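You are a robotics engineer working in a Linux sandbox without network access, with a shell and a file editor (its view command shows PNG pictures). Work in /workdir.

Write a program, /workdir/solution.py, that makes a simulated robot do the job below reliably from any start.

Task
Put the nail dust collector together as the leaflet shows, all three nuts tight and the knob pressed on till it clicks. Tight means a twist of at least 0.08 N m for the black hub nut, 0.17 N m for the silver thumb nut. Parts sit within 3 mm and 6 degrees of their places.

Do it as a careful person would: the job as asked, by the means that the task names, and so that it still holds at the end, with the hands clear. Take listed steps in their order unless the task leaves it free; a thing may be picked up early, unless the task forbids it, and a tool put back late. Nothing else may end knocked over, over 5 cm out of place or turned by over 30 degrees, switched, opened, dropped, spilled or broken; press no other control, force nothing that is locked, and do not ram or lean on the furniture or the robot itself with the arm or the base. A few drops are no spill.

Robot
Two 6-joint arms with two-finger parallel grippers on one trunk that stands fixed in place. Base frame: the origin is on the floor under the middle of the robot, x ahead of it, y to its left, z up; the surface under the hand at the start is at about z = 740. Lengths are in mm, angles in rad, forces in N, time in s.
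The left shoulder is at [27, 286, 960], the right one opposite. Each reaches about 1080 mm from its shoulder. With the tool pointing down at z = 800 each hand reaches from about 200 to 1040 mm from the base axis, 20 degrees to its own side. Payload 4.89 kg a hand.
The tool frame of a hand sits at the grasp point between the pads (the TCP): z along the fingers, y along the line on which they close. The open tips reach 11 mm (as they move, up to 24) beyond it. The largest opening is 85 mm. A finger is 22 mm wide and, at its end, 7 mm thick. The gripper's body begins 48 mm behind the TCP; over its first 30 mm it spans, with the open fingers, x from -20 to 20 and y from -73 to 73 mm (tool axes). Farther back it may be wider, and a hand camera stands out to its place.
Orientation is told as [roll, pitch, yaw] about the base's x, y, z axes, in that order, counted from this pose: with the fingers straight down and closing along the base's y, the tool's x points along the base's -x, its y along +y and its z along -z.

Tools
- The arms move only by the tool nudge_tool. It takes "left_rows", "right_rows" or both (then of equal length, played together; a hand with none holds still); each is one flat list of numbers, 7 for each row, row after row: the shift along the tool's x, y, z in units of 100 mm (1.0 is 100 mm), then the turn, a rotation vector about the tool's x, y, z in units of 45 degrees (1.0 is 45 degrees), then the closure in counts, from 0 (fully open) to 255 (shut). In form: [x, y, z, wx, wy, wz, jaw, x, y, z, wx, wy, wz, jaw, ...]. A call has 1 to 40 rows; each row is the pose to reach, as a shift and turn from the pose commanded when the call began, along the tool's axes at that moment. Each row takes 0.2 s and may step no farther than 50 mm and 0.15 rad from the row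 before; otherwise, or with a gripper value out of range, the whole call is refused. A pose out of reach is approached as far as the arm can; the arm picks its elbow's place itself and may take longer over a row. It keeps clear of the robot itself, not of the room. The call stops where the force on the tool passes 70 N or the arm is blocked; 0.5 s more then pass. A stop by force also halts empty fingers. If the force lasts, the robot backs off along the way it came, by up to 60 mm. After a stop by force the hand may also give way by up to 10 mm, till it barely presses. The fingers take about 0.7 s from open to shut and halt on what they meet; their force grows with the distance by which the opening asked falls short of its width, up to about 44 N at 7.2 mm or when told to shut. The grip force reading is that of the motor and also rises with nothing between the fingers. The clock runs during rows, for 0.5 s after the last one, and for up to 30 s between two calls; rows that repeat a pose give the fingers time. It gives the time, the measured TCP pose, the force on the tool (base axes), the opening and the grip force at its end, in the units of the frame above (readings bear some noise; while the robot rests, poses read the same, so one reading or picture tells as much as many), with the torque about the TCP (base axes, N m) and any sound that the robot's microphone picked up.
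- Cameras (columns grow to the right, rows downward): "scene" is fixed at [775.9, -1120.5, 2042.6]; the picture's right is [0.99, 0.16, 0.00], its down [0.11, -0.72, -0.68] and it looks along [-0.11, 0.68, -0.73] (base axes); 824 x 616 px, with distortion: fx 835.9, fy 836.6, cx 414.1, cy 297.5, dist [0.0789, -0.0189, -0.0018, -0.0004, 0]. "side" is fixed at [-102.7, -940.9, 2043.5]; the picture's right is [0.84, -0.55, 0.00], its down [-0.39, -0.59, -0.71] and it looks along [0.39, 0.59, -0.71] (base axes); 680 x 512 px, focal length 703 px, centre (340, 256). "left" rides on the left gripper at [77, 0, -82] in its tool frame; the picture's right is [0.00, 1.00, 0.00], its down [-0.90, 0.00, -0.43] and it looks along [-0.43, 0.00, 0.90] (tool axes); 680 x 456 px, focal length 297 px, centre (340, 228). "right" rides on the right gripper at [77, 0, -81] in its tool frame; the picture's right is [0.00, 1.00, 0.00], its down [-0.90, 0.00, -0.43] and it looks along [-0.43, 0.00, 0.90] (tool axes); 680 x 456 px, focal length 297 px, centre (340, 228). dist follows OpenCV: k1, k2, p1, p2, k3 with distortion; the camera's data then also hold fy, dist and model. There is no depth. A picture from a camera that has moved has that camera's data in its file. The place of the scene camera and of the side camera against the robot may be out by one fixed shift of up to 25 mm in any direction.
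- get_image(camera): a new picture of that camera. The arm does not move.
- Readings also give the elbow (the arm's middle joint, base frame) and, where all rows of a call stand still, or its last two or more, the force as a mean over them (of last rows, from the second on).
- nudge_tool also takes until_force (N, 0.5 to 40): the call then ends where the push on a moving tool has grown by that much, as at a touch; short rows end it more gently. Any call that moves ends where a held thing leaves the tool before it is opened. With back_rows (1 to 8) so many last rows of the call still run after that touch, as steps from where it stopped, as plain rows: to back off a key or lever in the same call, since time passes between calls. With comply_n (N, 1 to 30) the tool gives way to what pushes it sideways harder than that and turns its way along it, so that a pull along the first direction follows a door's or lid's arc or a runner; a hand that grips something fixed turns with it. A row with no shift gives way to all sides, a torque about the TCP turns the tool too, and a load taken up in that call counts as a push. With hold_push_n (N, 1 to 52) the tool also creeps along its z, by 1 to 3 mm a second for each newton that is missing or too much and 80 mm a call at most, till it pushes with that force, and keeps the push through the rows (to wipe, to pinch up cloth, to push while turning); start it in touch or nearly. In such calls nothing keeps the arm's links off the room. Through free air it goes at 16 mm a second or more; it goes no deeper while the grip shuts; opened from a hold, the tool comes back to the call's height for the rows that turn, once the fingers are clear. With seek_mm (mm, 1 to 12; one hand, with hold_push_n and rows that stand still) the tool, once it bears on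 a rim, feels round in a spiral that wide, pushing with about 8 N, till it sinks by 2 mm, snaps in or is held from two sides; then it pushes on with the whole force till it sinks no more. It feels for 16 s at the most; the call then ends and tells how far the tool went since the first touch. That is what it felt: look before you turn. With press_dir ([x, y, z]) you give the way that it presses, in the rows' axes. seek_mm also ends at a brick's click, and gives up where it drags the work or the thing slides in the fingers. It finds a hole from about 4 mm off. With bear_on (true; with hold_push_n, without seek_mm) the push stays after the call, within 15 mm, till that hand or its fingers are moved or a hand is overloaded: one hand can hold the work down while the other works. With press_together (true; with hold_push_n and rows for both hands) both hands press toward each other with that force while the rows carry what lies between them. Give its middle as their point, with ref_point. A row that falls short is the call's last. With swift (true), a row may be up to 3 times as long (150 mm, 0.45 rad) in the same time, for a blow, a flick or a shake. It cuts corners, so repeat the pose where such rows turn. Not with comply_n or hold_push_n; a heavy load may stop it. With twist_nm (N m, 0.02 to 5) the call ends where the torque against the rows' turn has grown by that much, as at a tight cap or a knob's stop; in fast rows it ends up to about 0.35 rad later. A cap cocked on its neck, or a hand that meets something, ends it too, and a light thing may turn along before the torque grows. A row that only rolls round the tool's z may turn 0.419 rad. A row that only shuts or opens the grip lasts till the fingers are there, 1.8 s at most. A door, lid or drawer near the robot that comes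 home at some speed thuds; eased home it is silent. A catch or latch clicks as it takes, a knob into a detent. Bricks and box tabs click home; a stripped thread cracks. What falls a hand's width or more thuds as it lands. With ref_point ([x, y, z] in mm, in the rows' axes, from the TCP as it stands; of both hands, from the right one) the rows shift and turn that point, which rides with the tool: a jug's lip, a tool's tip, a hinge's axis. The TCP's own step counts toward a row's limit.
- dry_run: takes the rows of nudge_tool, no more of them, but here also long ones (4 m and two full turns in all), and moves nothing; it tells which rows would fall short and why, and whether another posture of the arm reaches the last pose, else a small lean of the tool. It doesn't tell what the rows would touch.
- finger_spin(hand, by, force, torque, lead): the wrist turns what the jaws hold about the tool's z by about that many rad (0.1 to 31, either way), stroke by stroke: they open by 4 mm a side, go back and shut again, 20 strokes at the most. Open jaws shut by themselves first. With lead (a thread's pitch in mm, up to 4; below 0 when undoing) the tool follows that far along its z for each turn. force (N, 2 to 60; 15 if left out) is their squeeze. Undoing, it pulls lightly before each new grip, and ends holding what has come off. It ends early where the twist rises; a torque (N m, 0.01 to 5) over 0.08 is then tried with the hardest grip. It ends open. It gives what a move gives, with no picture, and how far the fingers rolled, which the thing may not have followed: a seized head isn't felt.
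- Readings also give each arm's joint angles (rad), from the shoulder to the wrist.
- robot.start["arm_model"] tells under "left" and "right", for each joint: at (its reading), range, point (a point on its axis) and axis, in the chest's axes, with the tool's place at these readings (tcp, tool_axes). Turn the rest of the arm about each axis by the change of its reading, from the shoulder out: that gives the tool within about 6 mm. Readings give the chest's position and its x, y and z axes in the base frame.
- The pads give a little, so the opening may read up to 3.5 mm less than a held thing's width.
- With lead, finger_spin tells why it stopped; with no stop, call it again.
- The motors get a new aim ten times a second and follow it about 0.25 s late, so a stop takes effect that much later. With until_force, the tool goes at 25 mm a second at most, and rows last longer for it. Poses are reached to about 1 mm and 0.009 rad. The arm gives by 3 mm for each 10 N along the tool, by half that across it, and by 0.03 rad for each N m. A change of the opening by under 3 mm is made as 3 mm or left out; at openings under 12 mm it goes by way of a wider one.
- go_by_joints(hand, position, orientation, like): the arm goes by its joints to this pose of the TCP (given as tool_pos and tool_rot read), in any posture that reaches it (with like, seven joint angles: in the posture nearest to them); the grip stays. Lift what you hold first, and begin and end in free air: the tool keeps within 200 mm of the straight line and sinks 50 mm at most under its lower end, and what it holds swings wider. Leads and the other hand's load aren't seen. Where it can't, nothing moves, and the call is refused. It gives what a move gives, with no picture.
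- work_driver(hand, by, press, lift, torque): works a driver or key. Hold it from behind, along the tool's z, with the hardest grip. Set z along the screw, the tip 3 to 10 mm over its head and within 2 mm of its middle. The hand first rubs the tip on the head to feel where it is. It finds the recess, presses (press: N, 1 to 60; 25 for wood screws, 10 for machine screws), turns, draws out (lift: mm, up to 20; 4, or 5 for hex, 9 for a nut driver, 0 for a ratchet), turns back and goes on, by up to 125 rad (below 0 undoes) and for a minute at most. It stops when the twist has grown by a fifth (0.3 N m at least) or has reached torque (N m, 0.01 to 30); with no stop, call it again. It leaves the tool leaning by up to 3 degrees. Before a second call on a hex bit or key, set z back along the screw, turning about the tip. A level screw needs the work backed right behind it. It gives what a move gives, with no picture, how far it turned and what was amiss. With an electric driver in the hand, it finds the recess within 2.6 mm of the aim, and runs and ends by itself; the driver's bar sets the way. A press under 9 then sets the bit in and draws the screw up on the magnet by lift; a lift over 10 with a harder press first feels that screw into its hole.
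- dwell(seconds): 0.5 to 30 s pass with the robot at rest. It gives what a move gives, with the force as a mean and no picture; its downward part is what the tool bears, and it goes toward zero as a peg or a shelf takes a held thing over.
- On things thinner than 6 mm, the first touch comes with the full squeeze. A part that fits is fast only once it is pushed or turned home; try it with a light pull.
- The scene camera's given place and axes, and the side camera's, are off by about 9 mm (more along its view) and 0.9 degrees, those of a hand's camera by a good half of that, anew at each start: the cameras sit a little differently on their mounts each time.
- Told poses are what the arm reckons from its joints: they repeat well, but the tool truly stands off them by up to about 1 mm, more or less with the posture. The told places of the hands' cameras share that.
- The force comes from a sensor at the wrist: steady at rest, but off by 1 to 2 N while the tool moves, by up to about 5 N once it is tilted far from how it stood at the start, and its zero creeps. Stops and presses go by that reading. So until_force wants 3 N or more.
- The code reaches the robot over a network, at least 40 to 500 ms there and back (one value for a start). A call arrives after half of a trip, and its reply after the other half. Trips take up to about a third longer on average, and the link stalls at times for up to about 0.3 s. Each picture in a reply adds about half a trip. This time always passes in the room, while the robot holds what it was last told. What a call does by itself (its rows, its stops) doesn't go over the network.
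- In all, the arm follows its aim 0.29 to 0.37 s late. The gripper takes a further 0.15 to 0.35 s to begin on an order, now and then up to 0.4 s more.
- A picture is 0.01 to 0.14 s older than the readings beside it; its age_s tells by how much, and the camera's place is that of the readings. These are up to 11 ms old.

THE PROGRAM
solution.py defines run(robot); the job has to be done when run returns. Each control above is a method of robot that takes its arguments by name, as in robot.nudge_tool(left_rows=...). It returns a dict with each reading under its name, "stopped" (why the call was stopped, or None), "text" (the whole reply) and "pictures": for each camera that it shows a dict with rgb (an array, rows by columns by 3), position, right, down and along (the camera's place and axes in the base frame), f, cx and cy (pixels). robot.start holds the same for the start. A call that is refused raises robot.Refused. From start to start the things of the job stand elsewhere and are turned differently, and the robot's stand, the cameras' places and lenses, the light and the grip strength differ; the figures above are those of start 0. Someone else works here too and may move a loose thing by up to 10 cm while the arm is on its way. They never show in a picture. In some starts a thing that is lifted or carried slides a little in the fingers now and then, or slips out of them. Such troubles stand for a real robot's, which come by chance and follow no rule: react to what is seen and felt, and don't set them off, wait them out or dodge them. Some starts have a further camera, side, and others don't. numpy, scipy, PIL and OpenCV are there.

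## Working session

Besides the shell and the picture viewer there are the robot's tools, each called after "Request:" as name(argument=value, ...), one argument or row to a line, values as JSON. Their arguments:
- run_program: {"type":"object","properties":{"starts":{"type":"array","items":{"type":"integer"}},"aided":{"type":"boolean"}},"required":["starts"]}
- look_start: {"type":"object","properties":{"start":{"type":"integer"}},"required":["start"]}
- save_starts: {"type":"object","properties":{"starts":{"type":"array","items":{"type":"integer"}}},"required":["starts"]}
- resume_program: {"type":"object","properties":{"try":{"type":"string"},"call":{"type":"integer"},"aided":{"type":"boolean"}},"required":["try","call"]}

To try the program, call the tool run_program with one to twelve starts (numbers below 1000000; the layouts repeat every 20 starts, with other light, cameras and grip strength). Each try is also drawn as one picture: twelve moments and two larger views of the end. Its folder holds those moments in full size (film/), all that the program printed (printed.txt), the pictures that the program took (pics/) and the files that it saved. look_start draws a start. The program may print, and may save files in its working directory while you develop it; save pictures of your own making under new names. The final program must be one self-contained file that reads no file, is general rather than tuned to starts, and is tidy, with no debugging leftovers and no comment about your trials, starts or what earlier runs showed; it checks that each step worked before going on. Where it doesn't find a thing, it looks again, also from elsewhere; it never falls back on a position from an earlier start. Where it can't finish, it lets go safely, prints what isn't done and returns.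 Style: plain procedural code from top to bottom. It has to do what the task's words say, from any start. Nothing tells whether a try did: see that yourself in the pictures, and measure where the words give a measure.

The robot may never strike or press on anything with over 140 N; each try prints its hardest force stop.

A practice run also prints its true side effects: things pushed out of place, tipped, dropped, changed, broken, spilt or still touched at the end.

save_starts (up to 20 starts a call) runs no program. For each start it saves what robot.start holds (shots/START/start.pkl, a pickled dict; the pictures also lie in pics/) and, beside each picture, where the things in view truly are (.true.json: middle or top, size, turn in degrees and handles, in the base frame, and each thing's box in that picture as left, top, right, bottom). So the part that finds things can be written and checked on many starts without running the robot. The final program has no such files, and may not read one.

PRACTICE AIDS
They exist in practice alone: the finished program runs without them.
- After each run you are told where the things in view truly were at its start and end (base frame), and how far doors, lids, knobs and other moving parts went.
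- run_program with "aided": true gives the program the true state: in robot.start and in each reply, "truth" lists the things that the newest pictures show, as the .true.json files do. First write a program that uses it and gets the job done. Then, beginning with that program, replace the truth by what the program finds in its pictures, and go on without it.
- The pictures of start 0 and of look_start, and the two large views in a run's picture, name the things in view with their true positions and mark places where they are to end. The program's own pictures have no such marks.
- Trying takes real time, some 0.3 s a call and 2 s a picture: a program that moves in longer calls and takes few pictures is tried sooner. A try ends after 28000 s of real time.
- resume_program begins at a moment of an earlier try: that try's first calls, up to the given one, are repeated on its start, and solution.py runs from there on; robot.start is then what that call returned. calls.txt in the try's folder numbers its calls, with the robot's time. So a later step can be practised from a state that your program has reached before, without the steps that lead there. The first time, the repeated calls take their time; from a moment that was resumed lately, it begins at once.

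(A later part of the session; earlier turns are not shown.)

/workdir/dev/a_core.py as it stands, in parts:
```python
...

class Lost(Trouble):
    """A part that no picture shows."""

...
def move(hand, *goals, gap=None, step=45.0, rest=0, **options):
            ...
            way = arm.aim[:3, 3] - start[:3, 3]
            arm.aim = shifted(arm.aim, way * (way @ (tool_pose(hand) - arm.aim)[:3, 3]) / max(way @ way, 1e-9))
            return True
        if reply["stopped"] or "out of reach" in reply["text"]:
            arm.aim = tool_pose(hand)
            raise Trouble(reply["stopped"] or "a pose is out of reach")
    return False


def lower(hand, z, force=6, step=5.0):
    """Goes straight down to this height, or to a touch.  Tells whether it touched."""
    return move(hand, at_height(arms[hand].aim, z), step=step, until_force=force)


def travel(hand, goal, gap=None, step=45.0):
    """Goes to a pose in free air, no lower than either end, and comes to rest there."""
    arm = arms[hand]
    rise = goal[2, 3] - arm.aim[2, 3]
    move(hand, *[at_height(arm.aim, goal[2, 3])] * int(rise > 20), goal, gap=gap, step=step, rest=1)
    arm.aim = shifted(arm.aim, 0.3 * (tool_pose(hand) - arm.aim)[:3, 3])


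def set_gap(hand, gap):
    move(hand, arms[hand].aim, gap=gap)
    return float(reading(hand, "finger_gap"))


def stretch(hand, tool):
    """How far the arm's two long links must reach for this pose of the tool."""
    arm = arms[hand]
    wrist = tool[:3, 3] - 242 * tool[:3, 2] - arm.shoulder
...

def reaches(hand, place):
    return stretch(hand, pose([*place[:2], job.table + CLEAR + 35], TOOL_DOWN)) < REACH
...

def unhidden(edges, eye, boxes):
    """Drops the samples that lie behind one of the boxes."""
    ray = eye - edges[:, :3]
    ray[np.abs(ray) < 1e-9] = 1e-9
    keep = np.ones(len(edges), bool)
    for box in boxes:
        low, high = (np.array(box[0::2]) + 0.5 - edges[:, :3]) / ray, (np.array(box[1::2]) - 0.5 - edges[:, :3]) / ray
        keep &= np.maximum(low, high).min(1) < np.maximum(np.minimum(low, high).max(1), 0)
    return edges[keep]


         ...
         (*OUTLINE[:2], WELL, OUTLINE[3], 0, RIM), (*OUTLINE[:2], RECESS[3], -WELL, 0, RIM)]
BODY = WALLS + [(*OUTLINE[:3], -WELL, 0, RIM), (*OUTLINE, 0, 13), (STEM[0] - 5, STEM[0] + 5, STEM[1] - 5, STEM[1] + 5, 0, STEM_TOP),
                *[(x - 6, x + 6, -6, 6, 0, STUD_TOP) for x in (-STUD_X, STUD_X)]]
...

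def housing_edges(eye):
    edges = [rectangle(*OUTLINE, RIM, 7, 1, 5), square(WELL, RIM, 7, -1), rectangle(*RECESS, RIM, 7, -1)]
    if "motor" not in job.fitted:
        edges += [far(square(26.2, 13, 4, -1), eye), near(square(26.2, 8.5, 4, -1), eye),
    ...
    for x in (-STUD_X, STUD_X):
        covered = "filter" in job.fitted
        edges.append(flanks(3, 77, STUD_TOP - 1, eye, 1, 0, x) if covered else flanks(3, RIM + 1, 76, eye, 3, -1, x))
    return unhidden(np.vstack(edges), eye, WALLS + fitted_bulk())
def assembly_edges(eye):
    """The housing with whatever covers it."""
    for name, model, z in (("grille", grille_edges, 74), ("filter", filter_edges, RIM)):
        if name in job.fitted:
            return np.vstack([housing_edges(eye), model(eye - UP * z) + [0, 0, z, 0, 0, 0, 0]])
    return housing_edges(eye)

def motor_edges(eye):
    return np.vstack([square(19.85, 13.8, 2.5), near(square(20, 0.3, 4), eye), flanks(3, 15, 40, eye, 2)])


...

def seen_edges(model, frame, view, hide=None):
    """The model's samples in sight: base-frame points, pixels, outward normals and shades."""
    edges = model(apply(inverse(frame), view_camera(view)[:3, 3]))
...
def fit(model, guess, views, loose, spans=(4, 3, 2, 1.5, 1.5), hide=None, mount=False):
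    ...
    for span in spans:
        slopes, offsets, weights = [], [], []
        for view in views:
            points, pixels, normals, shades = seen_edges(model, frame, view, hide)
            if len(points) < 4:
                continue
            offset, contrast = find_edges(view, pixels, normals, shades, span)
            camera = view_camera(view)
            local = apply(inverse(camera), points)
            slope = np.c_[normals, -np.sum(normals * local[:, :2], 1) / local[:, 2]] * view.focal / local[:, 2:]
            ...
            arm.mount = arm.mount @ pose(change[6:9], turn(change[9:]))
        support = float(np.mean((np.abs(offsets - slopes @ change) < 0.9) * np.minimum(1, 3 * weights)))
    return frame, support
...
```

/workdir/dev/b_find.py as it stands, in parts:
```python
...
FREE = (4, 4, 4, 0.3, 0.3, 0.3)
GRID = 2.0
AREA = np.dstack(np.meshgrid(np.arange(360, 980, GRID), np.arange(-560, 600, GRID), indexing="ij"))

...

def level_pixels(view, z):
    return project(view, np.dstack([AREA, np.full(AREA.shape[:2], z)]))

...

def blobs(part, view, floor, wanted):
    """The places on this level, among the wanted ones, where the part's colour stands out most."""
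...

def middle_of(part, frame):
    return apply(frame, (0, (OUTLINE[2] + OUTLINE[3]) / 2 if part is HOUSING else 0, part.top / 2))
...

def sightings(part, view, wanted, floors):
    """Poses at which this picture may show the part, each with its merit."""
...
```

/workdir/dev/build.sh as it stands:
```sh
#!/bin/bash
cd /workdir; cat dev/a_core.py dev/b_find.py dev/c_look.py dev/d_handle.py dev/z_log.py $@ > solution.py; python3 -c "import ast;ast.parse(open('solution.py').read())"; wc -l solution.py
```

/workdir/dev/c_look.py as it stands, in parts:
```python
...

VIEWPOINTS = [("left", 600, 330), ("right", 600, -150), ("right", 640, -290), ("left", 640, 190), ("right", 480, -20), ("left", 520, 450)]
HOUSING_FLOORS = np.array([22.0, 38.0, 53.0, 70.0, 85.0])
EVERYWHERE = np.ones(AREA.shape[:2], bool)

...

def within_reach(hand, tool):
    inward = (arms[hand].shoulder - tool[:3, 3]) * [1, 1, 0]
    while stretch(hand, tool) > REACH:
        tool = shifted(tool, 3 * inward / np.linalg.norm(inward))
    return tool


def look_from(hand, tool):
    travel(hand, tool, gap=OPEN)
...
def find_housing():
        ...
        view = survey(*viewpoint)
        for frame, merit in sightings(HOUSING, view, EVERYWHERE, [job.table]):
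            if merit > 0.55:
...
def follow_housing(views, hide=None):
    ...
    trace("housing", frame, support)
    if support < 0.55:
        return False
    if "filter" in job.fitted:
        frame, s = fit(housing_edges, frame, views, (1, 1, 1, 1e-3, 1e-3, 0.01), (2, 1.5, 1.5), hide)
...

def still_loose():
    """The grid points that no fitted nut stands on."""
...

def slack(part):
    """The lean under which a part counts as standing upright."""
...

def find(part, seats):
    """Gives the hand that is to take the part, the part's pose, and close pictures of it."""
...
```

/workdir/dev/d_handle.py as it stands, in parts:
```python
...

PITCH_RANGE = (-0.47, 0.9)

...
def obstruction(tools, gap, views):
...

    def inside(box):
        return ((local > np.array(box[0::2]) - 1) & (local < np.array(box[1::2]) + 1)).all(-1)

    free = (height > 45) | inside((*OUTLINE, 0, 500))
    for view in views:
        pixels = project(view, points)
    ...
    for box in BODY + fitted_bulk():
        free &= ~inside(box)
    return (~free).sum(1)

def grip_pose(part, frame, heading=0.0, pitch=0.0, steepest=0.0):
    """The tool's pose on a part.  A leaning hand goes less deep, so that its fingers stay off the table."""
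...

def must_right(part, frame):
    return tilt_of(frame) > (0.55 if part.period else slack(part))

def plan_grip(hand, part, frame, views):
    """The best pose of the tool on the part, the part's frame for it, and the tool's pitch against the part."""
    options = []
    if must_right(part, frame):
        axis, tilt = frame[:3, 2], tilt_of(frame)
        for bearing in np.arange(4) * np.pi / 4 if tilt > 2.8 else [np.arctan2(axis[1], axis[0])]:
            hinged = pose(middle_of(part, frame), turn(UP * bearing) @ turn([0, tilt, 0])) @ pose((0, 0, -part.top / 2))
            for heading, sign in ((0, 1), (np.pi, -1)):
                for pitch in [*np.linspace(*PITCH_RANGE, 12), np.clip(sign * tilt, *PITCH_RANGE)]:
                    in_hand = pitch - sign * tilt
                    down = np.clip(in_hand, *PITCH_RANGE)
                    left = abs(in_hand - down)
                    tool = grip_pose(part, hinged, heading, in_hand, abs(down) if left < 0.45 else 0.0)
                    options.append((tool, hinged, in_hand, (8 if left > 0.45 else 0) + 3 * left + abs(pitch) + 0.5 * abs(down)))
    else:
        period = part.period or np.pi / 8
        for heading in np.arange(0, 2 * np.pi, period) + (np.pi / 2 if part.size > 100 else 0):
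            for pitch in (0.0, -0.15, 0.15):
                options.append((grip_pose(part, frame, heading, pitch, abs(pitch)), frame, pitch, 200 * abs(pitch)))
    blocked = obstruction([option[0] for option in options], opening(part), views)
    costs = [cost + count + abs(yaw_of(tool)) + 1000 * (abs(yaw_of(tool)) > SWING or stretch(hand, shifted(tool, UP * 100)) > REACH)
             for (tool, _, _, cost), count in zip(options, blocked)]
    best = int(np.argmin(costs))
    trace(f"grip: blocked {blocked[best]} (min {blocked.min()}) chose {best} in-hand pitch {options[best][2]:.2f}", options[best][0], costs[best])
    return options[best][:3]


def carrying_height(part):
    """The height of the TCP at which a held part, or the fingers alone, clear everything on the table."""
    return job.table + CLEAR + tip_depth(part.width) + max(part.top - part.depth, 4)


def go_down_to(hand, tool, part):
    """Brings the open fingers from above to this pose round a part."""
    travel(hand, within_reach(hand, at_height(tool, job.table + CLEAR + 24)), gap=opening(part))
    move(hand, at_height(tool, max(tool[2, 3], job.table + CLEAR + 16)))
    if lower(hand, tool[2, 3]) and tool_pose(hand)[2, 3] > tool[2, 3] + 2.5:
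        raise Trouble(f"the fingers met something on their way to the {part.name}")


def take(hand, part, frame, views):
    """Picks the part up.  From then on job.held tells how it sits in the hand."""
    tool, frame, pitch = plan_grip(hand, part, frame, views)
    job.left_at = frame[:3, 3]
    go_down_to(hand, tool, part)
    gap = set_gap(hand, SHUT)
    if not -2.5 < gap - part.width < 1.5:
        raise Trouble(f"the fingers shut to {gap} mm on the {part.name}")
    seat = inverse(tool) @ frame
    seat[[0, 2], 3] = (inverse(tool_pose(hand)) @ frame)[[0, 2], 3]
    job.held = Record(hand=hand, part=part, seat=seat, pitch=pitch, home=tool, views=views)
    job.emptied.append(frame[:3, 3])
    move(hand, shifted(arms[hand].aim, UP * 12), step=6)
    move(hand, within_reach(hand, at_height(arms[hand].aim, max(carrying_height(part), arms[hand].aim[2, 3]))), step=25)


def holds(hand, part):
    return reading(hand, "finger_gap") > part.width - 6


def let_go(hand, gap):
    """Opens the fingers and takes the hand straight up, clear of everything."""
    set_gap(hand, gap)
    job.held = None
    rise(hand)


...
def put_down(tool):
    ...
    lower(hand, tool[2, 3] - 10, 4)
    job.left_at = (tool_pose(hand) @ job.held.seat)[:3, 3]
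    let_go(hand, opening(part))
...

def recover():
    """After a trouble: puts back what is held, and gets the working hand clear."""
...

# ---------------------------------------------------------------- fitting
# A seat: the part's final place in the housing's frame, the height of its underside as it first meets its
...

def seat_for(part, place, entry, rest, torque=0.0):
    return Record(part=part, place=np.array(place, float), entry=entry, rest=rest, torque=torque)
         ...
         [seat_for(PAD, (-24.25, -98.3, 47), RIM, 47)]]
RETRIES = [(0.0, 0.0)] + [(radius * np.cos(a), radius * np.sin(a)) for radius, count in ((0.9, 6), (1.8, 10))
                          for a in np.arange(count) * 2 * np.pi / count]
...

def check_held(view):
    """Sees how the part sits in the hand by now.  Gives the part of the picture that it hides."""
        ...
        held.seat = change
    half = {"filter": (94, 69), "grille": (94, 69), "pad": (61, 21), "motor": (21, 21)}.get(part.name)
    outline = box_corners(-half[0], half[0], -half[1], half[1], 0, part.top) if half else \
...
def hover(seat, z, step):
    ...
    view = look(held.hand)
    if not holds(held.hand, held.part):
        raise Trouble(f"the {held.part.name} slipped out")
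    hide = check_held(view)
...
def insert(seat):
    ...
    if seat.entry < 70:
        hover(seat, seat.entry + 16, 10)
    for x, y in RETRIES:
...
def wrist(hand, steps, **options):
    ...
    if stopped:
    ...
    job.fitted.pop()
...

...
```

View /workdir/dev/m1.png

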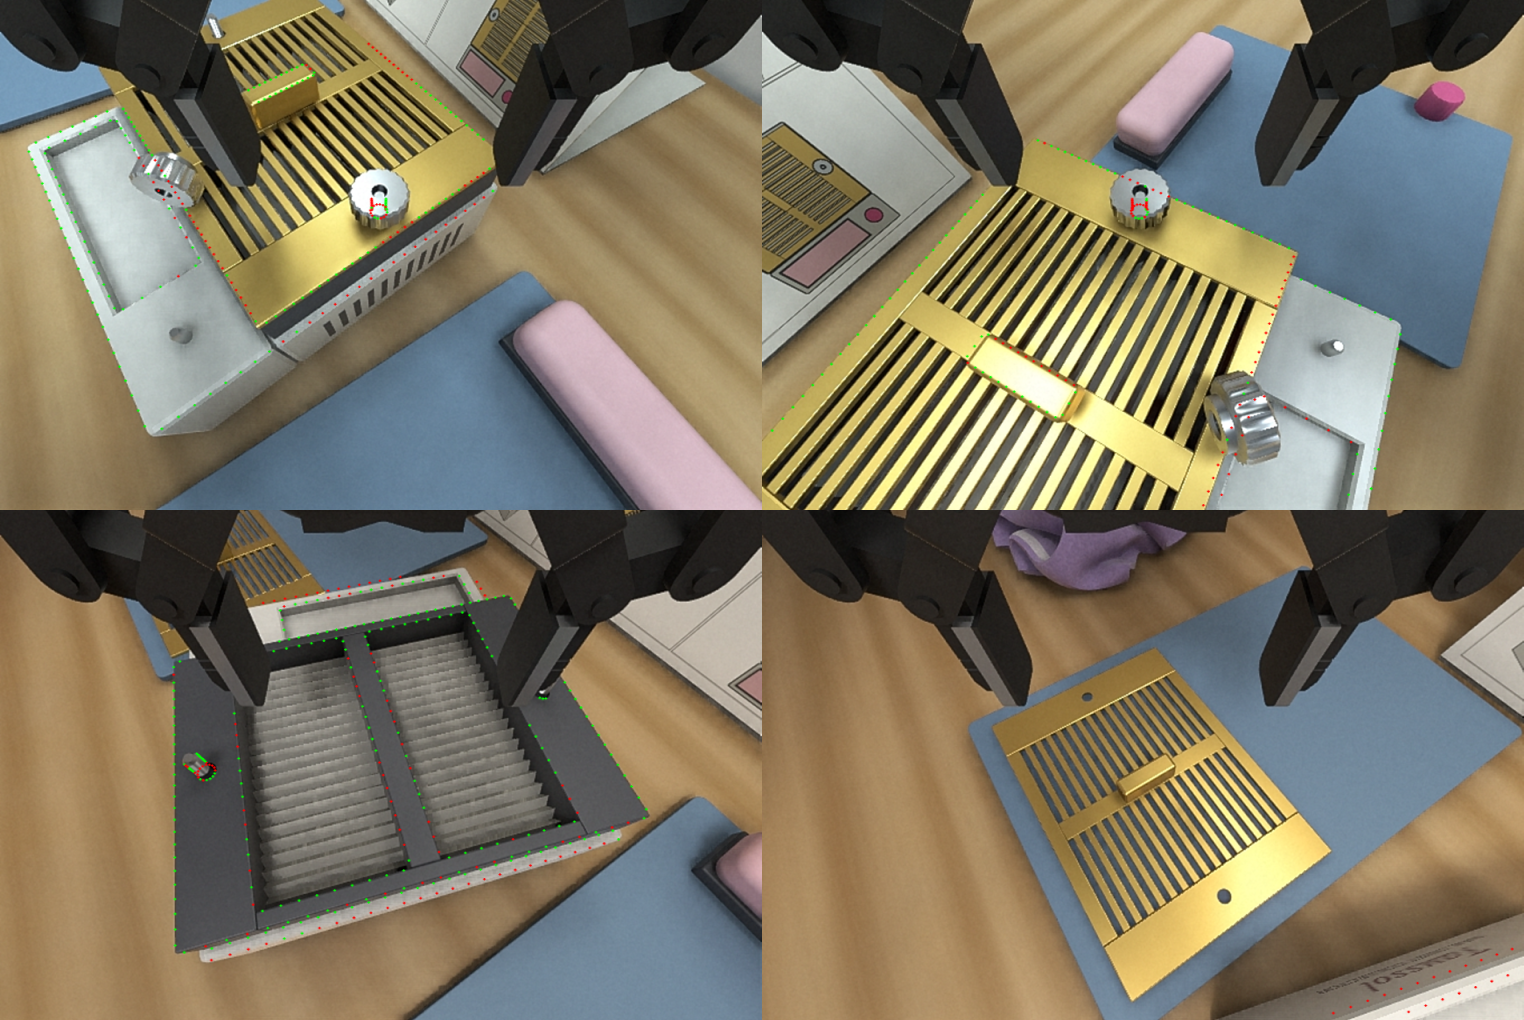

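```bash
cd /workdir && mkdir -p dev/old1 && cp dev/[a-z]_*.py dev/old1/ && python3 - <<'E'
def sub(s,a,b):
    assert s.count(a)==1,(s.count(a),a)
    return s.replace(a,b)
s=open('dev/a_core.py').read()
s=sub(s,'''            arm.aim = shifted(arm.aim, way * (way @ (tool_pose(hand) - arm.aim)[:3, 3]) / max(way @ way, 1e-9))
            return True
        if reply["stopped"] or "out of reach" in reply["text"]:
            arm.aim = tool_pose(hand)
            raise Trouble(reply["stopped"] or "a pose is out of reach")
    return False
''','''            arm.aim = shifted(arm.aim, way * (way @ (tool_pose(hand) - arm.aim)[:3, 3]) / max(way @ way, 1e-9))
            arm.doubt[2, 2] += 2.0
            return True
        if reply["stopped"] or "out of reach" in reply["text"]:
            reset_aim(hand)
            if "left the tool" in (reply["stopped"] or ""):
                raise Slipped
            raise Trouble(reply["stopped"] or "a pose is out of reach")
    return False


def reset_aim(hand):
    """After a stop, the commanded pose is only known to lie near the measured one."""
    arm = arms[hand]
    arm.aim, arm.doubt = tool_pose(hand), np.diag([1.0] * 3 + [0.012] * 3) ** 2
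    arm.rested = arm.aim[:3, 3]


def refine_aim(hand):
    """Rows count from the commanded pose, so a Kalman filter keeps track of it whenever the hand rests in free air."""
    arm, tool = arms[hand], tool_pose(hand)
    lever = np.eye(6)
    lever[:3, 3:] = np.cross(np.eye(3), arm.aim[:3, 3] - arm.rested).T
    doubt = lever @ arm.doubt @ lever.T + np.diag([0.12] * 3 + [0.0003] * 3) ** 2
    gain = doubt @ np.linalg.inv(doubt + np.diag([0.3] * 3 + [0.005] * 3) ** 2)
    change = gain @ np.r_[(tool - arm.aim)[:3, 3], turn_of(tool @ inverse(arm.aim))]
    arm.aim = pose(arm.aim[:3, 3] + change[:3], turn(change[3:]) @ arm.aim[:3, :3])
    arm.doubt, arm.rested = doubt - gain @ doubt, arm.aim[:3, 3]
''')
s=sub(s,'''    move(hand, *[at_height(arm.aim, goal[2, 3])] * int(rise > 20), goal, gap=gap, step=step, rest=1)
    arm.aim = shifted(arm.aim, 0.3 * (tool_pose(hand) - arm.aim)[:3, 3])
''','''    move(hand, *[within_reach(hand, at_height(arm.aim, goal[2, 3]))] * int(rise > 20), goal, gap=gap, step=step, rest=1)
    refine_aim(hand)
''')
s=sub(s,'''def reaches(hand, place):''','''def within_reach(hand, tool):
    inward = (arms[hand].shoulder - tool[:3, 3]) * [1, 1, 0]
    while stretch(hand, tool) > REACH:
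        tool = shifted(tool, 3 * inward / np.linalg.norm(inward))
    return tool


def reaches(hand, place):''')
s=sub(s,'''class Lost(Trouble):''','''class Slipped(Trouble):
    def __str__(self):
        return "it slipped out of the fingers"


class Lost(Trouble):''')
s=sub(s,'''def unhidden(edges, eye, boxes):
    """Drops the samples that lie behind one of the boxes."""
    ray = eye - edges[:, :3]
    ray[np.abs(ray) < 1e-9] = 1e-9
    keep = np.ones(len(edges), bool)
    for box in boxes:
        low, high = (np.array(box[0::2]) + 0.5 - edges[:, :3]) / ray, (np.array(box[1::2]) - 0.5 - edges[:, :3]) / ray
        keep &= np.maximum(low, high).min(1) < np.maximum(np.minimum(low, high).max(1), 0)
    return edges[keep]
''','''def in_the_open(points, eye, boxes):
    """Which points lie behind none of the boxes."""
    ray = (eye - points)[:, None]
    ray[np.abs(ray) < 1e-9] = 1e-9
    boxes = np.array(boxes, float)
    low, high = (boxes[:, 0::2] + 0.5 - points[:, None]) / ray, (boxes[:, 1::2] - 0.5 - points[:, None]) / ray
    return (np.maximum(low, high).min(2) < np.maximum(np.minimum(low, high).max(2), 0)).all(1)


def unhidden(edges, eye, boxes):
    return edges[in_the_open(edges[:, :3], eye, boxes)] if boxes else edges
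''')
a=s.index('BODY = WALLS'); b=s.index('def housing_edges')
s=s[:a]+'''DECK = (*OUTLINE[:3], -WELL, 0, RECESS_FLOOR)
BODY = WALLS + [(*OUTLINE[:3], -WELL, 0, RIM), (*OUTLINE, 0, 13), (STEM[0] - 5, STEM[0] + 5, STEM[1] - 5, STEM[1] + 5, 0, STEM_TOP),
                *[(x - 5, x + 5, -5, 5, 0, STUD_TOP) for x in (-STUD_X, STUD_X)]]
FILTER_FLOOR = 54.0
GRILLE_FLOOR = 74.0


def fitted(name):
    return any(seat.part.name == name for seat in job.taken)


def fitted_bulk(above=0.0):
    """Boxes round the fitted parts that reach over this height."""
    return [box for seat in job.taken for box in seat.bulk if box[5] > above]


def clear_of_housing(points, eye):
    """Which of these base-frame points the housing does not hide."""
    to_housing = inverse(job.housing)
    return in_the_open(apply(to_housing, points), apply(to_housing, eye), WALLS + [DECK] + fitted_bulk(RIM))


'''+s[b:]
s=sub(s,'if "motor" not in job.fitted:','if not fitted("motor"):')
s=sub(s,'''        covered = "filter" in job.fitted
        edges.append(flanks(3, 77, STUD_TOP - 1, eye, 1, 0, x) if covered else''','''        edges.append(flanks(3, 78, STUD_TOP - 1, eye, 1, 0, x) if fitted("filter") else''')
s=sub(s,'''    for name, model, z in (("grille", grille_edges, 74), ("filter", filter_edges, RIM)):
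        if name in job.fitted:
            return np.vstack([housing_edges(eye), model(eye - UP * z) + [0, 0, z, 0, 0, 0, 0]])
''','''    for name, model, z in (("grille", grille_edges, GRILLE_FLOOR), ("filter", filter_edges, FILTER_FLOOR)):
        if fitted(name):
            lid = model(eye - UP * z) + [0, 0, z, 0, 0, 0, 0]
            return np.vstack([housing_edges(eye), unhidden(lid, eye, fitted_bulk(80))])
''')
s=sub(s,'''    return np.vstack([square(19.85, 13.8, 2.5), near(square(20, 0.3, 4), eye), flanks(3, 15, 40, eye, 2)])
''','''    corners = [line((x, y, 0), (x, y, 14), 3) for x in (-19.8, 19.8) for y in (-19.8, 19.8)] * int(eye[2] < 0.5 * np.hypot(*eye[:2]))
    edges = np.vstack([square(19.85, 13.8, 2.5), square(20, 0.3, 4), flanks(3, 15, 40, eye, 2), *corners])
    return unhidden(edges, eye, [(-20, 20, -20, 20, 0.1, 14)])
''')
s=sub(s,'''def seen_edges(model, frame, view, hide=None):
    """The model's samples in sight: base-frame points, pixels, outward normals and shades."""''','''def seen_edges(model, frame, view, hide=None):
    """The model's samples in the picture: base-frame points, pixels, outward normals and shades."""''')
s=sub(s,'''        slopes, offsets, weights = [], [], []
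        for view in views:
            points, pixels, normals, shades = seen_edges(model, frame, view, hide)
            if len(points) < 4:
                continue
            offset, contrast = find_edges(view, pixels, normals, shades, span)
            camera = view_camera(view)
''','''        slopes, offsets, weights, total = [], [], [], 0
        for view in views:
            camera, samples = view_camera(view), seen_edges(model, frame, view, hide)
            total += len(samples[0])
            if model not in (housing_edges, assembly_edges):
                keep = clear_of_housing(samples[0], camera[:3, 3])
                samples = [values[keep] for values in samples]
            points, pixels, normals, shades = samples
            if len(points) < 4:
                continue
            offset, contrast = find_edges(view, pixels, normals, shades, span)
''')
s=sub(s,'''support = float(np.mean((np.abs(offsets - slopes @ change) < 0.9) * np.minimum(1, 3 * weights)))''',
'''support = float(np.sum((np.abs(offsets - slopes @ change) < 0.9) * np.minimum(1, 3 * weights)) / max(len(offsets), total / 2))''')
open('dev/a_core.py','w').write(s)

s=open('dev/b_find.py').read()
s=sub(s,'''AREA = np.dstack(np.meshgrid(np.arange(360, 980, GRID), np.arange(-560, 600, GRID), indexing="ij"))''',
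'''AREA = np.dstack(np.meshgrid(np.arange(330, 980, GRID), np.arange(-740, 800, GRID), indexing="ij"))''')
s=sub(s,'''def level_pixels(view, z):
    return project(view, np.dstack([AREA, np.full(AREA.shape[:2], z)]))''','''def level_pixels(view, z, grid=AREA):
    return project(view, np.dstack([grid, np.full(grid.shape[:2], z)]))''')
a=s.index('def blobs'); b=s.index('def middle_of')
s=s[:a]+'''def stand_out(part, view, image, pixels):
    """How much higher an image reads where the part would be than round it, for each point of a level grid."""
    seen, values = in_sight(view, pixels), sample(image, pixels)
    return (disc_mean(values, seen, 0.88 * part.size) - disc_mean(values, seen, part.size + 13, part.size + 4)) / part.face[1]


def peaks(score, places, spacing, count, least):
    """The places with the highest scores, and those scores."""
    found = []
    while len(found) < count and score.max() > least:
        place = places[np.unravel_index(score.argmax(), score.shape)]
        found.append((place, min(1.0, score.max())))
        score = score * (np.linalg.norm(places - place, axis=-1) > spacing)
    return found


def blobs(part, view, wanted):
    """The places on the table, among the wanted ones, where the part's colour stands out most."""
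    pixels, bare = level_pixels(view, job.table + BOARD_TOP / 2 + part.face[0]), bareness(view)
    score = wanted * stand_out(part, view, 1 - bare if part is HOUSING and fitted("filter") else likeness(view, part.colour), pixels)
    if part.size < 30:
        score *= np.clip(0.4 + 1.5 * disc_mean(sample(bare, pixels), in_sight(view, pixels), part.size + 13, part.size + 4), 0, 1)
    return peaks(score, AREA, 1.2 * part.size, 2 if part.size > 50 else 4, 0.25)


'''+s[b:]
a=s.index('def sightings')
s=s[:a]+'''def sightings(part, view, wanted):
    """Poses at which this picture may show the part standing on the table, each with its merit."""
    found, floor = [], job.table + (0 if part is HOUSING else BOARD_TOP / 2)
    for place, colour in blobs(part, view, wanted):
        frame, support = match_upright(part, np.array([*place, floor]), view, 4 + part.size * (0.5 if part is GRILLE else 0.25))
        found.append((frame, colour * support))
    return found


def attitudes(part, yaw, wide):
    """The ways in which a part may lie, roughly at this heading."""
    tilts = [0, 22, 45, 68, 90, 125, 158, 180] if part.size < 30 else [0, 11, 22, 33, 44] if wide else [0, 8, 16, 25]
    turns = np.arange(-4, 5) * 7 if wide else np.array([-4, 0, 4])
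    found = []
    for tilt in np.radians(tilts):
        count = max(1, int(15 * np.sin(tilt) + 3 * (0 < tilt < 3)))
        for bearing in np.arange(count) * 2 * np.pi / count:
            lean = turn(tilt * np.array([np.cos(bearing), np.sin(bearing), 0]))
            headings = yaw + turns / part.size if part.period and (part.size > 30 or tilt < 0.5) else [bearing]
            found += [lean @ turn(UP * heading) for heading in headings]
    return found


def match_any(part, guess, views, wide=False):
    """The pose near a guess, at any lean, that suits pictures from several sides best, and the share of its edges found."""
    step = 1.7 if part.size < 30 else part.size / 22 if wide else 2.5
    shifts = np.vstack([patch(4 * step, step) + UP * step * k for k in range(-4, 5)])
    middle = middle_of(part, guess)
    tries = [slide(part.edges, [pose(middle, axes) @ pose((0, 0, -part.top / 2))], views, shifts, step)
             for axes in attitudes(part, yaw_of(guess), wide)]
    starts = [guess] + [frame for frame, _ in sorted(tries, key=lambda item: -item[1])[:16 if wide else 8]]
    spans = (8, 6, 5) * (step > 3) + (4, 3, 3, 2, 2, 1.5, 1.5)
    return max((fit(part.edges, frame, views, FREE, spans) for frame in starts), key=lambda item: item[1])


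def terrain(places):
    """How high the housing and what is fitted to it stand over the table at these places."""
    local = apply(inverse(job.housing), np.dstack([places, np.zeros(places.shape[:2])]))
    return np.max([box[5] * within(local[..., :2], box[:4]) for box in BODY + fitted_bulk()], 0)


def within(points, box, margin=0.0):
    return ((points > np.array(box[0::2]) - margin) & (points < np.array(box[1::2]) + margin)).all(-1)


def at_a_fitted_nut(places):
    """Which places lie by a thumb nut that is on already."""
    nuts = [apart(places, apply(job.housing, seat.place)) < 14 for seat in job.taken if seat.part is THUMB_NUT]
    return np.any(nuts + [np.zeros(places.shape[:-1], bool)], 0)


def hunt(part, views, last):
    """Searches pictures from several sides for a part that may have fallen anywhere round its last pose.

    It shows by its colour, or, on something of the same colour, by its edges.  Gives its pose and a merit.
    """
    ticks = np.arange(-190, 191, GRID)
    grid = last[:2, 3] + np.dstack(np.meshgrid(ticks, ticks, indexing="ij"))
    heights = np.arange(6, 110, 6.0)
    over = heights[:, None, None] - terrain(grid) - part.top / 2
    wanted = (over > -8) & (over < 12 + 0.6 * part.size) & (apart(grid, last[:3, 3]) < 150) & ~at_a_fitted_nut(grid)
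    places = np.stack([np.dstack([grid, np.full(grid.shape[:2], job.table + z)]) for z in heights])
    colours = [likeness(view, part.colour) for view in views]
    outlines = [colour * 2 * np.linalg.norm(edge_field(view, 1.0), axis=2) for view, colour in zip(views, colours)]
    found = []
    for images in [colours] + [outlines] * (part in (MOTOR, THUMB_NUT)):
        score = np.mean([[stand_out(part, view, image, project(view, level)) for level in places] for view, image in zip(views, images)], 0)
        for place, merit in peaks(score * wanted, places, 0.8 * part.size, 3 if part.size < 30 else 1, 0.08):
            frame, support = match_any(part, flat(place - UP * part.top / 2, yaw_of(last)), views, True)
            trace(f"hunt {place} {merit:.2f}", frame, support)
            found.append((frame, (support + 0.2 * merit) * ~at_a_fitted_nut(frame[:3, 3])))
    return max(found, key=lambda item: item[1], default=(last, 0.0))
'''
open('dev/b_find.py','w').write(s)

s=open('dev/c_look.py').read()
s=sub(s,'''VIEWPOINTS = [("left", 600, 330), ("right", 600, -150), ("right", 640, -290), ("left", 640, 190), ("right", 480, -20), ("left", 520, 450)]
HOUSING_FLOORS = np.array([22.0, 38.0, 53.0, 70.0, 85.0])
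''','''VIEWPOINTS = [("left", 600, 330), ("right", 600, -150), ("right", 640, -290), ("left", 640, 190), ("right", 440, -20),
              ("left", 440, 400), ("right", 460, -480), ("left", 560, 600), ("right", 660, -520)]
''')
a=s.index('def within_reach'); b=s.index('def look_from'); s=s[:a]+s[b:]
s=sub(s,'sightings(HOUSING, view, EVERYWHERE, [job.table])','sightings(HOUSING, view, EVERYWHERE)')
s=sub(s,'''    if support < 0.55:
        return False
    if "filter" in job.fitted:''','''    if support < (0.36 if fitted("filter") else 0.5):
        return False
    if fitted("filter"):''')
a=s.index('def still_loose'); b=s.index('def slack')
s=s[:a]+'''def side_views(hand, part, frame):
    """Two slanting pictures of a part, from the sides where the housing hides least of it."""
    middle = middle_of(part, frame)
    points = middle + box_corners(-9, 9, -9, 9, -4, 4)
    tools = [vantage(hand, middle, max(CLEAR + 18, middle[2] - job.table + 60), yaw, -0.3) for yaw in (-1.2, -2.1, -0.4, 1.2, 2.1, 0.4)]
    seen = [clear_of_housing(points, apply(tool, CAMERA_PLACE)).sum() for tool in tools]
    pair = max(((i, k) for i in range(3) for k in range(3, 6)), key=lambda pair: seen[pair[0]] + seen[pair[1]])
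    return [look_from(hand, tools[i]) for i in sorted(pair, key=lambda i: abs(yaw_of(tools[i]) - yaw_of(arms[hand].aim)))]


def examine(hand, part, last, fallen):
    """Looks closely for the part round this pose.  Gives its pose and the pictures, or None."""
    call_on(hand)
    place = last[:3, 3]
    views = [look_from(hand, vantage(hand, np.array([*place[:2], job.table + 20]), 160, 0, -0.1))]
    found = sightings(part, views[0], (apart(AREA, place) < 140) & (terrain(AREA) == 0))
    for f, m in found: trace("sighting", f, m)
    guess, merit = max(found, key=lambda item: item[1] - 0.001 * apart(item[0][:3, 3], place), default=(last, 0))
    if fallen:
        views += look_down_on(hand, place)
        guess, merit = max((fit(part.edges, start, views, FREE) for start in (guess, last)), key=lambda item: item[1])
        if merit < 0.75 or at_a_fitted_nut(guess[:3, 3]):
            guess, merit = hunt(part, views, last)
    if merit < (0.4 if fallen else 0.15) or not reaches(hand, guess[:3, 3]):
        return None
    if not fallen or apart(guess[:3, 3], place) > 10:
        views = views[:1] + look_down_on(hand, guess[:3, 3])
    frame, support = match_any(part, guess, views)
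    trace("three views", frame, support)
    if support < 0.68 or tilt_of(frame) > slack(part):
        views += side_views(hand, part, frame if support > 0.45 else guess)
        frame, support = match_any(part, frame if support > 0.45 else guess, views)
        trace("five views", frame, support)
    if support < (0.6 if part in (MOTOR, THUMB_NUT) else 0.5) or at_a_fitted_nut(frame[:3, 3]):
        return None
    if tilt_of(frame) < slack(part):
        frame, s = fit(part.edges, flat(frame[:3, 3], yaw_of(frame)), views[1:3], (3, 3, 1, 1e-3, 1e-3, 0.05), (2, 1.5, 1.5))
        trace("level", frame, s)
        for floor in (job.table, job.table + BOARD_TOP):
            if abs(frame[2, 3] - floor) < 3:
                frame = at_height(frame, floor)
        frame = flat(frame[:3, 3], yaw_of(frame))
    return frame, views


'''+s[b:]
a=s.index('def find(part')
s=s[:a]+'''def leads(part):
    """Poses round which the part may be, likeliest first, each with whether it may have fallen there."""
    on_housing = flat(middle_of(HOUSING, job.housing), yaw_of(job.housing))
    if job.left_at is not None:
        yield job.left_at, True
    for viewpoint in [None] + 2 * sorted(VIEWPOINTS, key=lambda point: (abs(point[2]) > 350, (point[0] == "left") != (part.size > 100))):
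        wanted, views = terrain(AREA) == 0, [survey(*viewpoint)] if viewpoint else list(job.surveys.values())
        for place in [] if viewpoint else job.emptied:
            wanted &= apart(AREA, place) > 20
        guesses = sorted((item for view in views for item in sightings(part, view, wanted)), key=lambda item: -item[1])
        for guess, merit in guesses[:2]:
            trace("guess", guess, merit)
            if merit > 0.22:
                yield guess, False
        if viewpoint == VIEWPOINTS[3]:
            yield on_housing, True


def find(part, seats):
    """Gives the hand that is to take the part, the part's pose, and close pictures of it."""
    tried = []
    for guess, fallen in leads(part):
        place = guess[:3, 3]
        if fallen or sum(apart(place, other) < 20 for other in tried) < 1:
            tried += [place] * (not fallen)
            hand = hand_for(place, seats)
            found = examine(hand, part, guess, fallen)
            if found:
                return (hand, *found)
    raise Lost(f"the {part.name} was not found")
'''
open('dev/c_look.py','w').write(s)

s=open('dev/d_handle.py').read()
s=sub(s,'PITCH_RANGE = (-0.47, 0.9)','PITCH_RANGE = (-0.47, 1.0)')
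s=sub(s,'''
    def inside(box):
        return ((local > np.array(box[0::2]) - 1) & (local < np.array(box[1::2]) + 1)).all(-1)

    free = (height > 45) | inside((*OUTLINE, 0, 500))''','''    free = (height > 45) | within(local[..., :2], OUTLINE)''')
s=sub(s,'free &= ~inside(box)','free &= ~within(local, box, 1.0)')
a=s.index('def grip_pose'); b=s.index('def must_right')
s=s[:a]+'''def grip_pose(part, frame, heading=0.0, pitch=0.0):
    """The tool's pose on a part."""
    return frame @ pose((0, 0, part.top - part.depth / 2), tool_axes(heading, pitch)) @ pose((0, 0, part.depth / 2 - tip_depth(part.width)))


def lift_needed(part, frame, tool):
    """How far a grip must be raised to keep the finger tips off what the part lies on."""
    floor = min(frame[2, 3], frame[2, 3] + part.top * frame[2, 2]) - np.sin(tilt_of(frame)) * part.width / 2
    return max(0.0, floor + 1.2 - apply(tool, [(x, 0, tip_depth(part.width)) for x in (-11, 11)])[:, 2].min())


'''+s[b:]
a=s.index('def plan_grip'); b=s.index('def carrying_height')
s=s[:a]+'''def plan_grip(hand, part, frame, views):
    """The best pose of the tool on the part, the part's frame for it, and the tool's pitch against the part.

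    A part that lies over is taken so that pitching the wrist stands it up, or as nearly so as there is room for.
    """
    options = []
    if must_right(part, frame):
        axis, tilt = frame[:3, 2], tilt_of(frame)
        level = not part.period and abs(axis[2]) > 0.95
        for bearing in np.arctan2(axis[1], axis[0]) + np.arange(8 if level else 1) * np.pi / 4:
            lean = np.arctan2(axis @ [np.cos(bearing), np.sin(bearing), 0], axis[2])
            hinged = pose(middle_of(part, frame), turn(UP * bearing) @ turn([0, lean, 0])) @ pose((0, 0, -part.top / 2))
            for heading, sign in ((0, 1), (np.pi, -1)):
                for pitch in [*np.linspace(*PITCH_RANGE, 10), 0.0, np.clip(sign * lean, *PITCH_RANGE)]:
                    in_hand = wrap(pitch - sign * lean)
                    down = np.clip(in_hand, *PITCH_RANGE)
                    left = abs(in_hand - down)
                    options.append((hinged, heading, in_hand, (8 if left > 0.45 else 0) + 6 * left + abs(pitch) + 0.5 * abs(down)))
    else:
        for heading in np.arange(0, 2 * np.pi, part.period or np.pi / 8) + (np.pi / 2 if part.size > 100 else 0):
            options += [(frame, heading, pitch, 200 * abs(pitch)) for pitch in (0.0, -0.15, 0.15)]
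    tools = [grip_pose(part, *option[:3]) for option in options]
    lifts = [lift_needed(part, frame, tool) for tool in tools]
    tools = [shifted(tool, UP * lift) for tool, lift in zip(tools, lifts)]
    blocked = obstruction(tools, opening(part), views)
    costs = [option[3] + 0.3 * lift + 2 * count + abs(yaw_of(tool))
             + 1000 * (abs(yaw_of(tool)) > SWING or stretch(hand, shifted(tool, UP * 100)) > REACH)
             for option, tool, lift, count in zip(options, tools, lifts, blocked)]
    best = int(np.argmin(costs))
    trace(f"grip: blocked {blocked[best]} (min {blocked.min()}) lift {lifts[best]:.1f} in-hand pitch {options[best][2]:.2f}", tools[best], costs[best])
    return tools[best], options[best][0], options[best][2]


'''+s[b:]
a=s.index('def go_down_to'); b=s.index('def holds')
s=s[:a]+'''def go_down_to(hand, tool, part):
    """Brings the open fingers from above to this pose round a part, or as near as still gives them a hold."""
    top = max(tool[2, 3] + 20, job.table + CLEAR + 24)
    travel(hand, within_reach(hand, at_height(tool, top)), gap=opening(part))
    move(hand, at_height(tool, top - 8))
    if lower(hand, tool[2, 3], 5):
        if tool_pose(hand)[2, 3] > tool[2, 3] + part.depth - 3:
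            raise Trouble(f"the fingers met something on their way to the {part.name}")
        move(hand, shifted(arms[hand].aim, UP * 1.0))


def take(hand, part, frame, views):
    """Picks the part up.  From then on job.held tells how it sits in the hand, and how the camera sees it there."""
    job.left_at = frame
    tool, frame, pitch = plan_grip(hand, part, frame, views)
    go_down_to(hand, tool, part)
    gap = set_gap(hand, SHUT)
    if not -2.5 < gap - part.width < 1.5:
        raise Trouble(f"the fingers shut to {gap} mm")
    seat = inverse(tool) @ frame
    seat[:3, 3] += inverse(tool)[:3, :3] @ (tool - tool_pose(hand))[:3, 3] * [1, 0, 1]
    view = look(hand)
    seen, support = fit(part.edges, view_tool(view) @ seat, [view], IN_HAND)
    trace(f"taken {seat[:3, 3]} seen {(inverse(view_tool(view)) @ seen)[:3, 3]} px {drift(part, view, view_tool(view) @ seat, seen):.1f}", seen, support)
    job.emptied.append(frame[:3, 3])
    if move(hand, shifted(arms[hand].aim, UP * 12), step=4, until_force=7):
        move(hand, tool, step=4)
        raise Trouble("it does not come free")
    job.held = Record(hand=hand, part=part, seat=seat, pitch=pitch, home=tool, views=views,
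                      seen=inverse(view_tool(view)) @ seen, support=support)
    move(hand, within_reach(hand, at_height(arms[hand].aim, max(carrying_height(part), arms[hand].aim[2, 3]))), step=25)


'''+s[b:]
s=sub(s,'job.left_at = (tool_pose(hand) @ job.held.seat)[:3, 3]','job.left_at = tool_pose(hand) @ job.held.seat')
a=s.index('def recover'); b=s.index('# ---------------------------------------------------------------- fitting')
s=s[:a]+'''def put_back():
    """Sets the held part down again: where it was taken, unless that was on the housing."""
    held = job.held
    hand, aim = held.hand, arms[held.hand].aim
    move(hand, within_reach(hand, at_height(aim, max(aim[2, 3], carrying_height(held.part)))), step=8)
    if terrain(held.home[None, None, :2, 3]).any():
        put_on_table([hand])
    else:
        put_down(held.home)


def recover():
    """After a trouble: puts back what is held, and gets the working hand clear."""
    if job.held and holds(job.held.hand, job.held.part):
        try:
            put_back()
        except Trouble as trouble:
            print(f"{job.held.part.name}: {trouble}")
    if job.held:
        job.left_at = tool_pose(job.held.hand) @ job.held.seat
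    for hand in arms:
        if not arms[hand].parked and arms[hand].gap < OPEN:
            let_go(hand, min(OPEN, max(arms[hand].gap, reading(hand, "finger_gap") + 9)))


'''+s[b:]
a=s.index('def seat_for'); b=s.index('RETRIES =')
s=s[:a]+'''def seat_for(part, place, entry, rest, bulk, torque=0.0):
    return Record(part=part, place=np.array(place, float), entry=entry, rest=rest, bulk=bulk, torque=torque)


STEPS = [[seat_for(MOTOR, (0, 0, 8), 13, 8, [(-20, 20, -20, 20, 0, 22), (-3, 3, -3, 3, 0, 49)])],
         [seat_for(FAN, (0, 0, 22), 49, 21.5, [(-48, 48, -48, 48, 0, 32), (-14, 14, -14, 14, 0, 38)])],
         [seat_for(HUB_NUT, (0, 0, 38), 49, 44, [], 0.15)],
         [seat_for(FILTER, (0, 0, FILTER_FLOOR), STUD_TOP, FILTER_FLOOR, [(-92, 92, -67, 67, 40, 74)])],
         [seat_for(GRILLE, (0, 0, GRILLE_FLOOR), STUD_TOP, GRILLE_FLOOR, [(-92, 92, -67, 67, 40, 77)])],
         *[[seat_for(THUMB_NUT, (x, 0, 77), STUD_TOP, 83, [(x - 12, x + 12, -12, 12, 60, 91)], 0.26) for x in (-STUD_X, STUD_X)]] * 2,
         [seat_for(KNOB, (*STEM, 53.5), STEM_TOP, 55, [(53, 80, -111, -85, RIM, 71)])],
         [seat_for(PAD, (-24.25, -98.3, 47), RIM, 47, [(-84, 35, -118, -79, 40, 79.5)])]]
'''+s[b:]
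a=s.index('def check_held'); b=s.index('    half = {"filter"')
s=s[:a]+'''def drift(part, view, before, after):
    """How many pixels lie between the part's outlines at two poses."""
    points = part.edges(apply(inverse(before), view_camera(view)[:3, 3]))[:, :3]
    pixels = project(view, apply(before, points))
    seen = in_sight(view, pixels)
    return np.sqrt(np.sum((project(view, apply(after, points)) - pixels)[seen] ** 2) / max(1, seen.sum()))


def check_held(view):
    """Sees whether the part still sits in the hand as it was taken.  Gives the part of the picture that it hides."""
    held = job.held
    part, tool = held.part, view_tool(view)
    frame, support = fit(part.edges, tool @ held.seen, [view], IN_HAND)
    moved = drift(part, view, tool @ held.seen, frame)
    trace(f"held px {moved:.1f} was {held.support:.2f} now {(inverse(tool) @ frame - held.seen)[:3, 3]} {turn_of(inverse(tool) @ frame @ inverse(held.seen)) * 1000}", frame, support)
    if moved > 2.5 or support < held.support - 0.3:
        raise Trouble("it has slid in the fingers")
'''+s[b:]
s=sub(s,'''    if not holds(held.hand, held.part):
        raise Trouble(f"the {held.part.name} slipped out")''','''    if not holds(held.hand, held.part):
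        raise Slipped''')
s=sub(s,'''                raise Trouble(f"the {held.part.name} slipped out")''','''                raise Slipped''')
s=sub(s,'hover(seat, seat.entry + 16, 10)','hover(seat, seat.entry + 12, 15)')
s=sub(s,'''        arm.aim = tool_pose(hand)
        if "torque grew"''','''        reset_aim(hand)
        if "torque grew"''')
s=sub(s,'''    job.fitted.append(part.name)
    found = follow_housing(views)
    job.fitted.pop()
''','''    job.taken.append(seat)
    found = follow_housing(views)
    job.taken.pop()
''')
s=sub(s,'job.held, job.left_at = None, seat_pose(seat)[:3, 3]','job.held, job.left_at = None, seat_pose(seat)')
s=sub(s,'''            job.fitted.append(part.name)
''','')
s=sub(s,'job.surveys, job.fitted, job.taken, job.emptied = {}, [], [], []','job.surveys, job.taken, job.emptied = {}, [], []')
s=sub(s,'''aim=told_pose(hand), gap=OPEN, parked=False, balance=None,
                            bias=np.zeros(3), mount=np.eye(4), camera_place=CAMERA_PLACE)
''','''gap=OPEN, parked=False, balance=None,
                            bias=np.zeros(3), mount=np.eye(4), camera_place=CAMERA_PLACE)
        reset_aim(hand)
''')
open('dev/d_handle.py','w').write(s)
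s=open('dev/b_find.py').read()
s=sub(s,'GRID = 2.0','IN_HAND = (1, 1, 1, 0.03, 0.03, 0.03)\nGRID = 2.0')
open('dev/b_find.py','w').write(s)

s=open('dev/z_log.py').read()
s=sub(s,"'shaft', 'fitted', ","'shaft', ")
open('dev/z_log.py','w').write(s)
s=open('dev/off.py').read()
s=sub(s,"job.fitted=[];","")
s=sub(s,"j['taken']=[Record(part=PARTS[n_],place=np.array(p)) for n_,p in j.get('taken',[])]","j['taken']=[min((x for st in STEPS for x in st if x.part.name==n_),key=lambda x:apart(x.place,p)) for n_,p in j.get('taken',[])]")
open('dev/off.py','w').write(s)
E
cat > dev/t13.py <<'E'
exec(open('/workdir/dev/off.py').read())
for run,ns,part,c in (('008_start45',(105,107,109),HUB_NUT,(573,-330,850)),('008_start45',(190,192,194),HUB_NUT,(635,86,780)),('008_start40',(459,461,463),THUMB_NUT,(680,-33,820)),('008_start40',(513,515,517),THUMB_NUT,(680,-33,820)),('008_start40',(77,79,81),MOTOR,(672,45,750)),('008_start47',(213,215,217),GRILLE,(567,432,850))):
    V=[load(run,n) for n in ns]; t=time.time()
    T,s=hunt(part,V,flat(c,2.9)); print('==>',show(T),s,time.time()-t)
    T,s=match_any(part,T,V); print('   ',show(T),s)
    tool,_,_=plan_grip(V[0].hand,part,T,V)
E
python3 dev/t13.py
```

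```text
hunt [ 595.   -278.    758.18] 0.71 [ 599.26 -277.81  758.94] yaw -84.5 tilt 88.0 0.57
hunt [ 601.   -276.    746.18] 0.58 [ 601.76 -275.32  746.73] yaw -108.6 tilt 40.3 0.43
hunt [ 587.   -278.    764.18] 0.55 [ 599.26 -277.81  758.91] yaw -84.6 tilt 88.0 0.57
==> [ 599.26 -277.81  758.94] yaw -84.5 tilt 88.0 0.71274716 2.6698906421661377
    [ 599.26 -277.84  758.96] yaw -94.8 tilt 88.0 0.5656138062477112
grip: blocked 12 (min 5) lift 0.0 in-hand pitch 1.07 [ 581.47 -278.03  776.59] yaw 0.6 tilt 153.1 25.38
hunt [601.    72.   776.18] 0.71 [600.13  73.76 766.2 ] yaw 44.9 tilt 17.9 0.65
hunt [595.    74.   788.18] 0.50 [600.39  73.82 766.49] yaw -42.5 tilt 16.9 0.63
hunt [683.    24.   758.18] 0.46 [682.83  16.08 752.28] yaw 166.3 tilt 43.7 0.33
==> [600.13  73.76 766.2 ] yaw 44.9 tilt 17.9 0.78921026 2.7041220664978027
    [600.44  73.94 766.22] yaw 0.5 tilt 17.7 0.6447575092315674
grip: blocked 22 (min 21) lift 0.0 in-hand pitch -0.14 [598.95  70.87 794.13] yaw 28.6 tilt 171.8 44.71
hunt [664.   -25.   836.61] 0.62 [669.93 -18.87 830.01] yaw -41.8 tilt 89.8 0.74
hunt [568.   -49.   794.61] 0.58 [568.45 -46.36 789.73] yaw 30.5 tilt 79.8 0.30
hunt [820.    19.   764.61] 0.49 [812.67  26.69 750.41] yaw 110.2 tilt 43.0 0.64
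hunt [558.     7.   794.61] 0.83 [562.47   7.07 786.86] yaw -80.2 tilt 84.3 0.39
hunt [566.     1.   800.61] 0.66 [572.9    9.14 800.09] yaw 98.4 tilt 94.6 0.33
hunt [664.   -25.   836.61] 0.66 [669.93 -18.87 830.01] yaw -41.8 tilt 89.8 0.74
==> [669.93 -18.87 830.01] yaw -41.8 tilt 89.8 0.8742438 5.187731981277466
    [669.93 -18.87 830.01] yaw -42.1 tilt 89.8 0.7458642721176147
grip: blocked 1 (min 1) lift 0.0 in-hand pitch 1.10 [657.21 -31.61 846.79] yaw 45.0 tilt 153.1 4.34
hunt [684.   -69.   752.61] 0.74 [684.96 -71.25 740.98] yaw -115.3 tilt 15.8 0.87
hunt [682.   -71.   764.61] 0.61 [685.41 -65.46 745.97] yaw -133.4 tilt 12.8 0.51
hunt [568.   -49.   794.61] 0.58 [567.82 -46.4  786.3 ] yaw -0.6 tilt 74.1 0.32
hunt [596.     5.   800.61] 0.63 [592.29   5.11 810.33] yaw 97.3 tilt 89.2 0.45
hunt [686.   -71.   752.61] 0.61 [684.82 -71.29 741.03] yaw -141.2 tilt 15.9 0.87
hunt [814.    33.   764.61] 0.61 [816.98  39.66 749.66] yaw 83.2 tilt 42.5 0.72
==> [684.96 -71.25 740.98] yaw -115.3 tilt 15.8 1.022115 5.108612060546875
    [684.99 -71.25 740.96] yaw -115.4 tilt 15.9 0.8748486638069153
grip: blocked 4 (min 4) lift 0.0 in-hand pitch 0.28 [684.67 -68.67 768.87] yaw -82.8 tilt 180.0 9.58
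hunt [586.   -23.   806.61] 0.61 [585.52 -20.69 805.96] yaw -83.7 tilt 157.4 0.39
hunt [726.   -27.   794.61] 0.57 [729.   -30.34 791.69] yaw -84.4 tilt 140.6 0.51
hunt [754.   -37.   770.61] 0.50 [753.48 -27.92 766.94] yaw -79.8 tilt 52.7 0.45
hunt [570.   103.   800.61] 0.41 [572.45  91.27 801.88] yaw 6.4 tilt 132.2 0.44
hunt [584.   131.   764.61] 0.37 [587.3  142.47 758.38] yaw 135.8 tilt 24.0 0.17
hunt [602.    77.   794.61] 0.37 [609.91  77.59 786.46] yaw 19.2 tilt 90.9 0.43
==> [729.   -30.34 791.69] yaw -84.4 tilt 140.6 0.6219003 8.3614501953125
    [730.59 -30.16 789.75] yaw -84.5 tilt 140.8 0.5446035861968994
grip: blocked 8 (min 3) lift 0.0 in-hand pitch -2.44 [736.8  -28.86 799.74] yaw 11.8 tilt 178.9 36.27
hunt [569.   436.   745.87] 1.00 [567.23 431.93 748.61] yaw 166.8 tilt 0.2 0.94
==> [567.23 431.93 748.61] yaw 166.8 tilt 0.2 1.1378106594085693 5.524227142333984
    [567.23 431.94 748.62] yaw 166.8 tilt 0.2 0.9377900958061218
grip: blocked 5 (min 5) lift 0.0 in-hand pitch 0.00 [567.24 431.85 780.27] yaw 76.8 tilt 179.8 11.34
```

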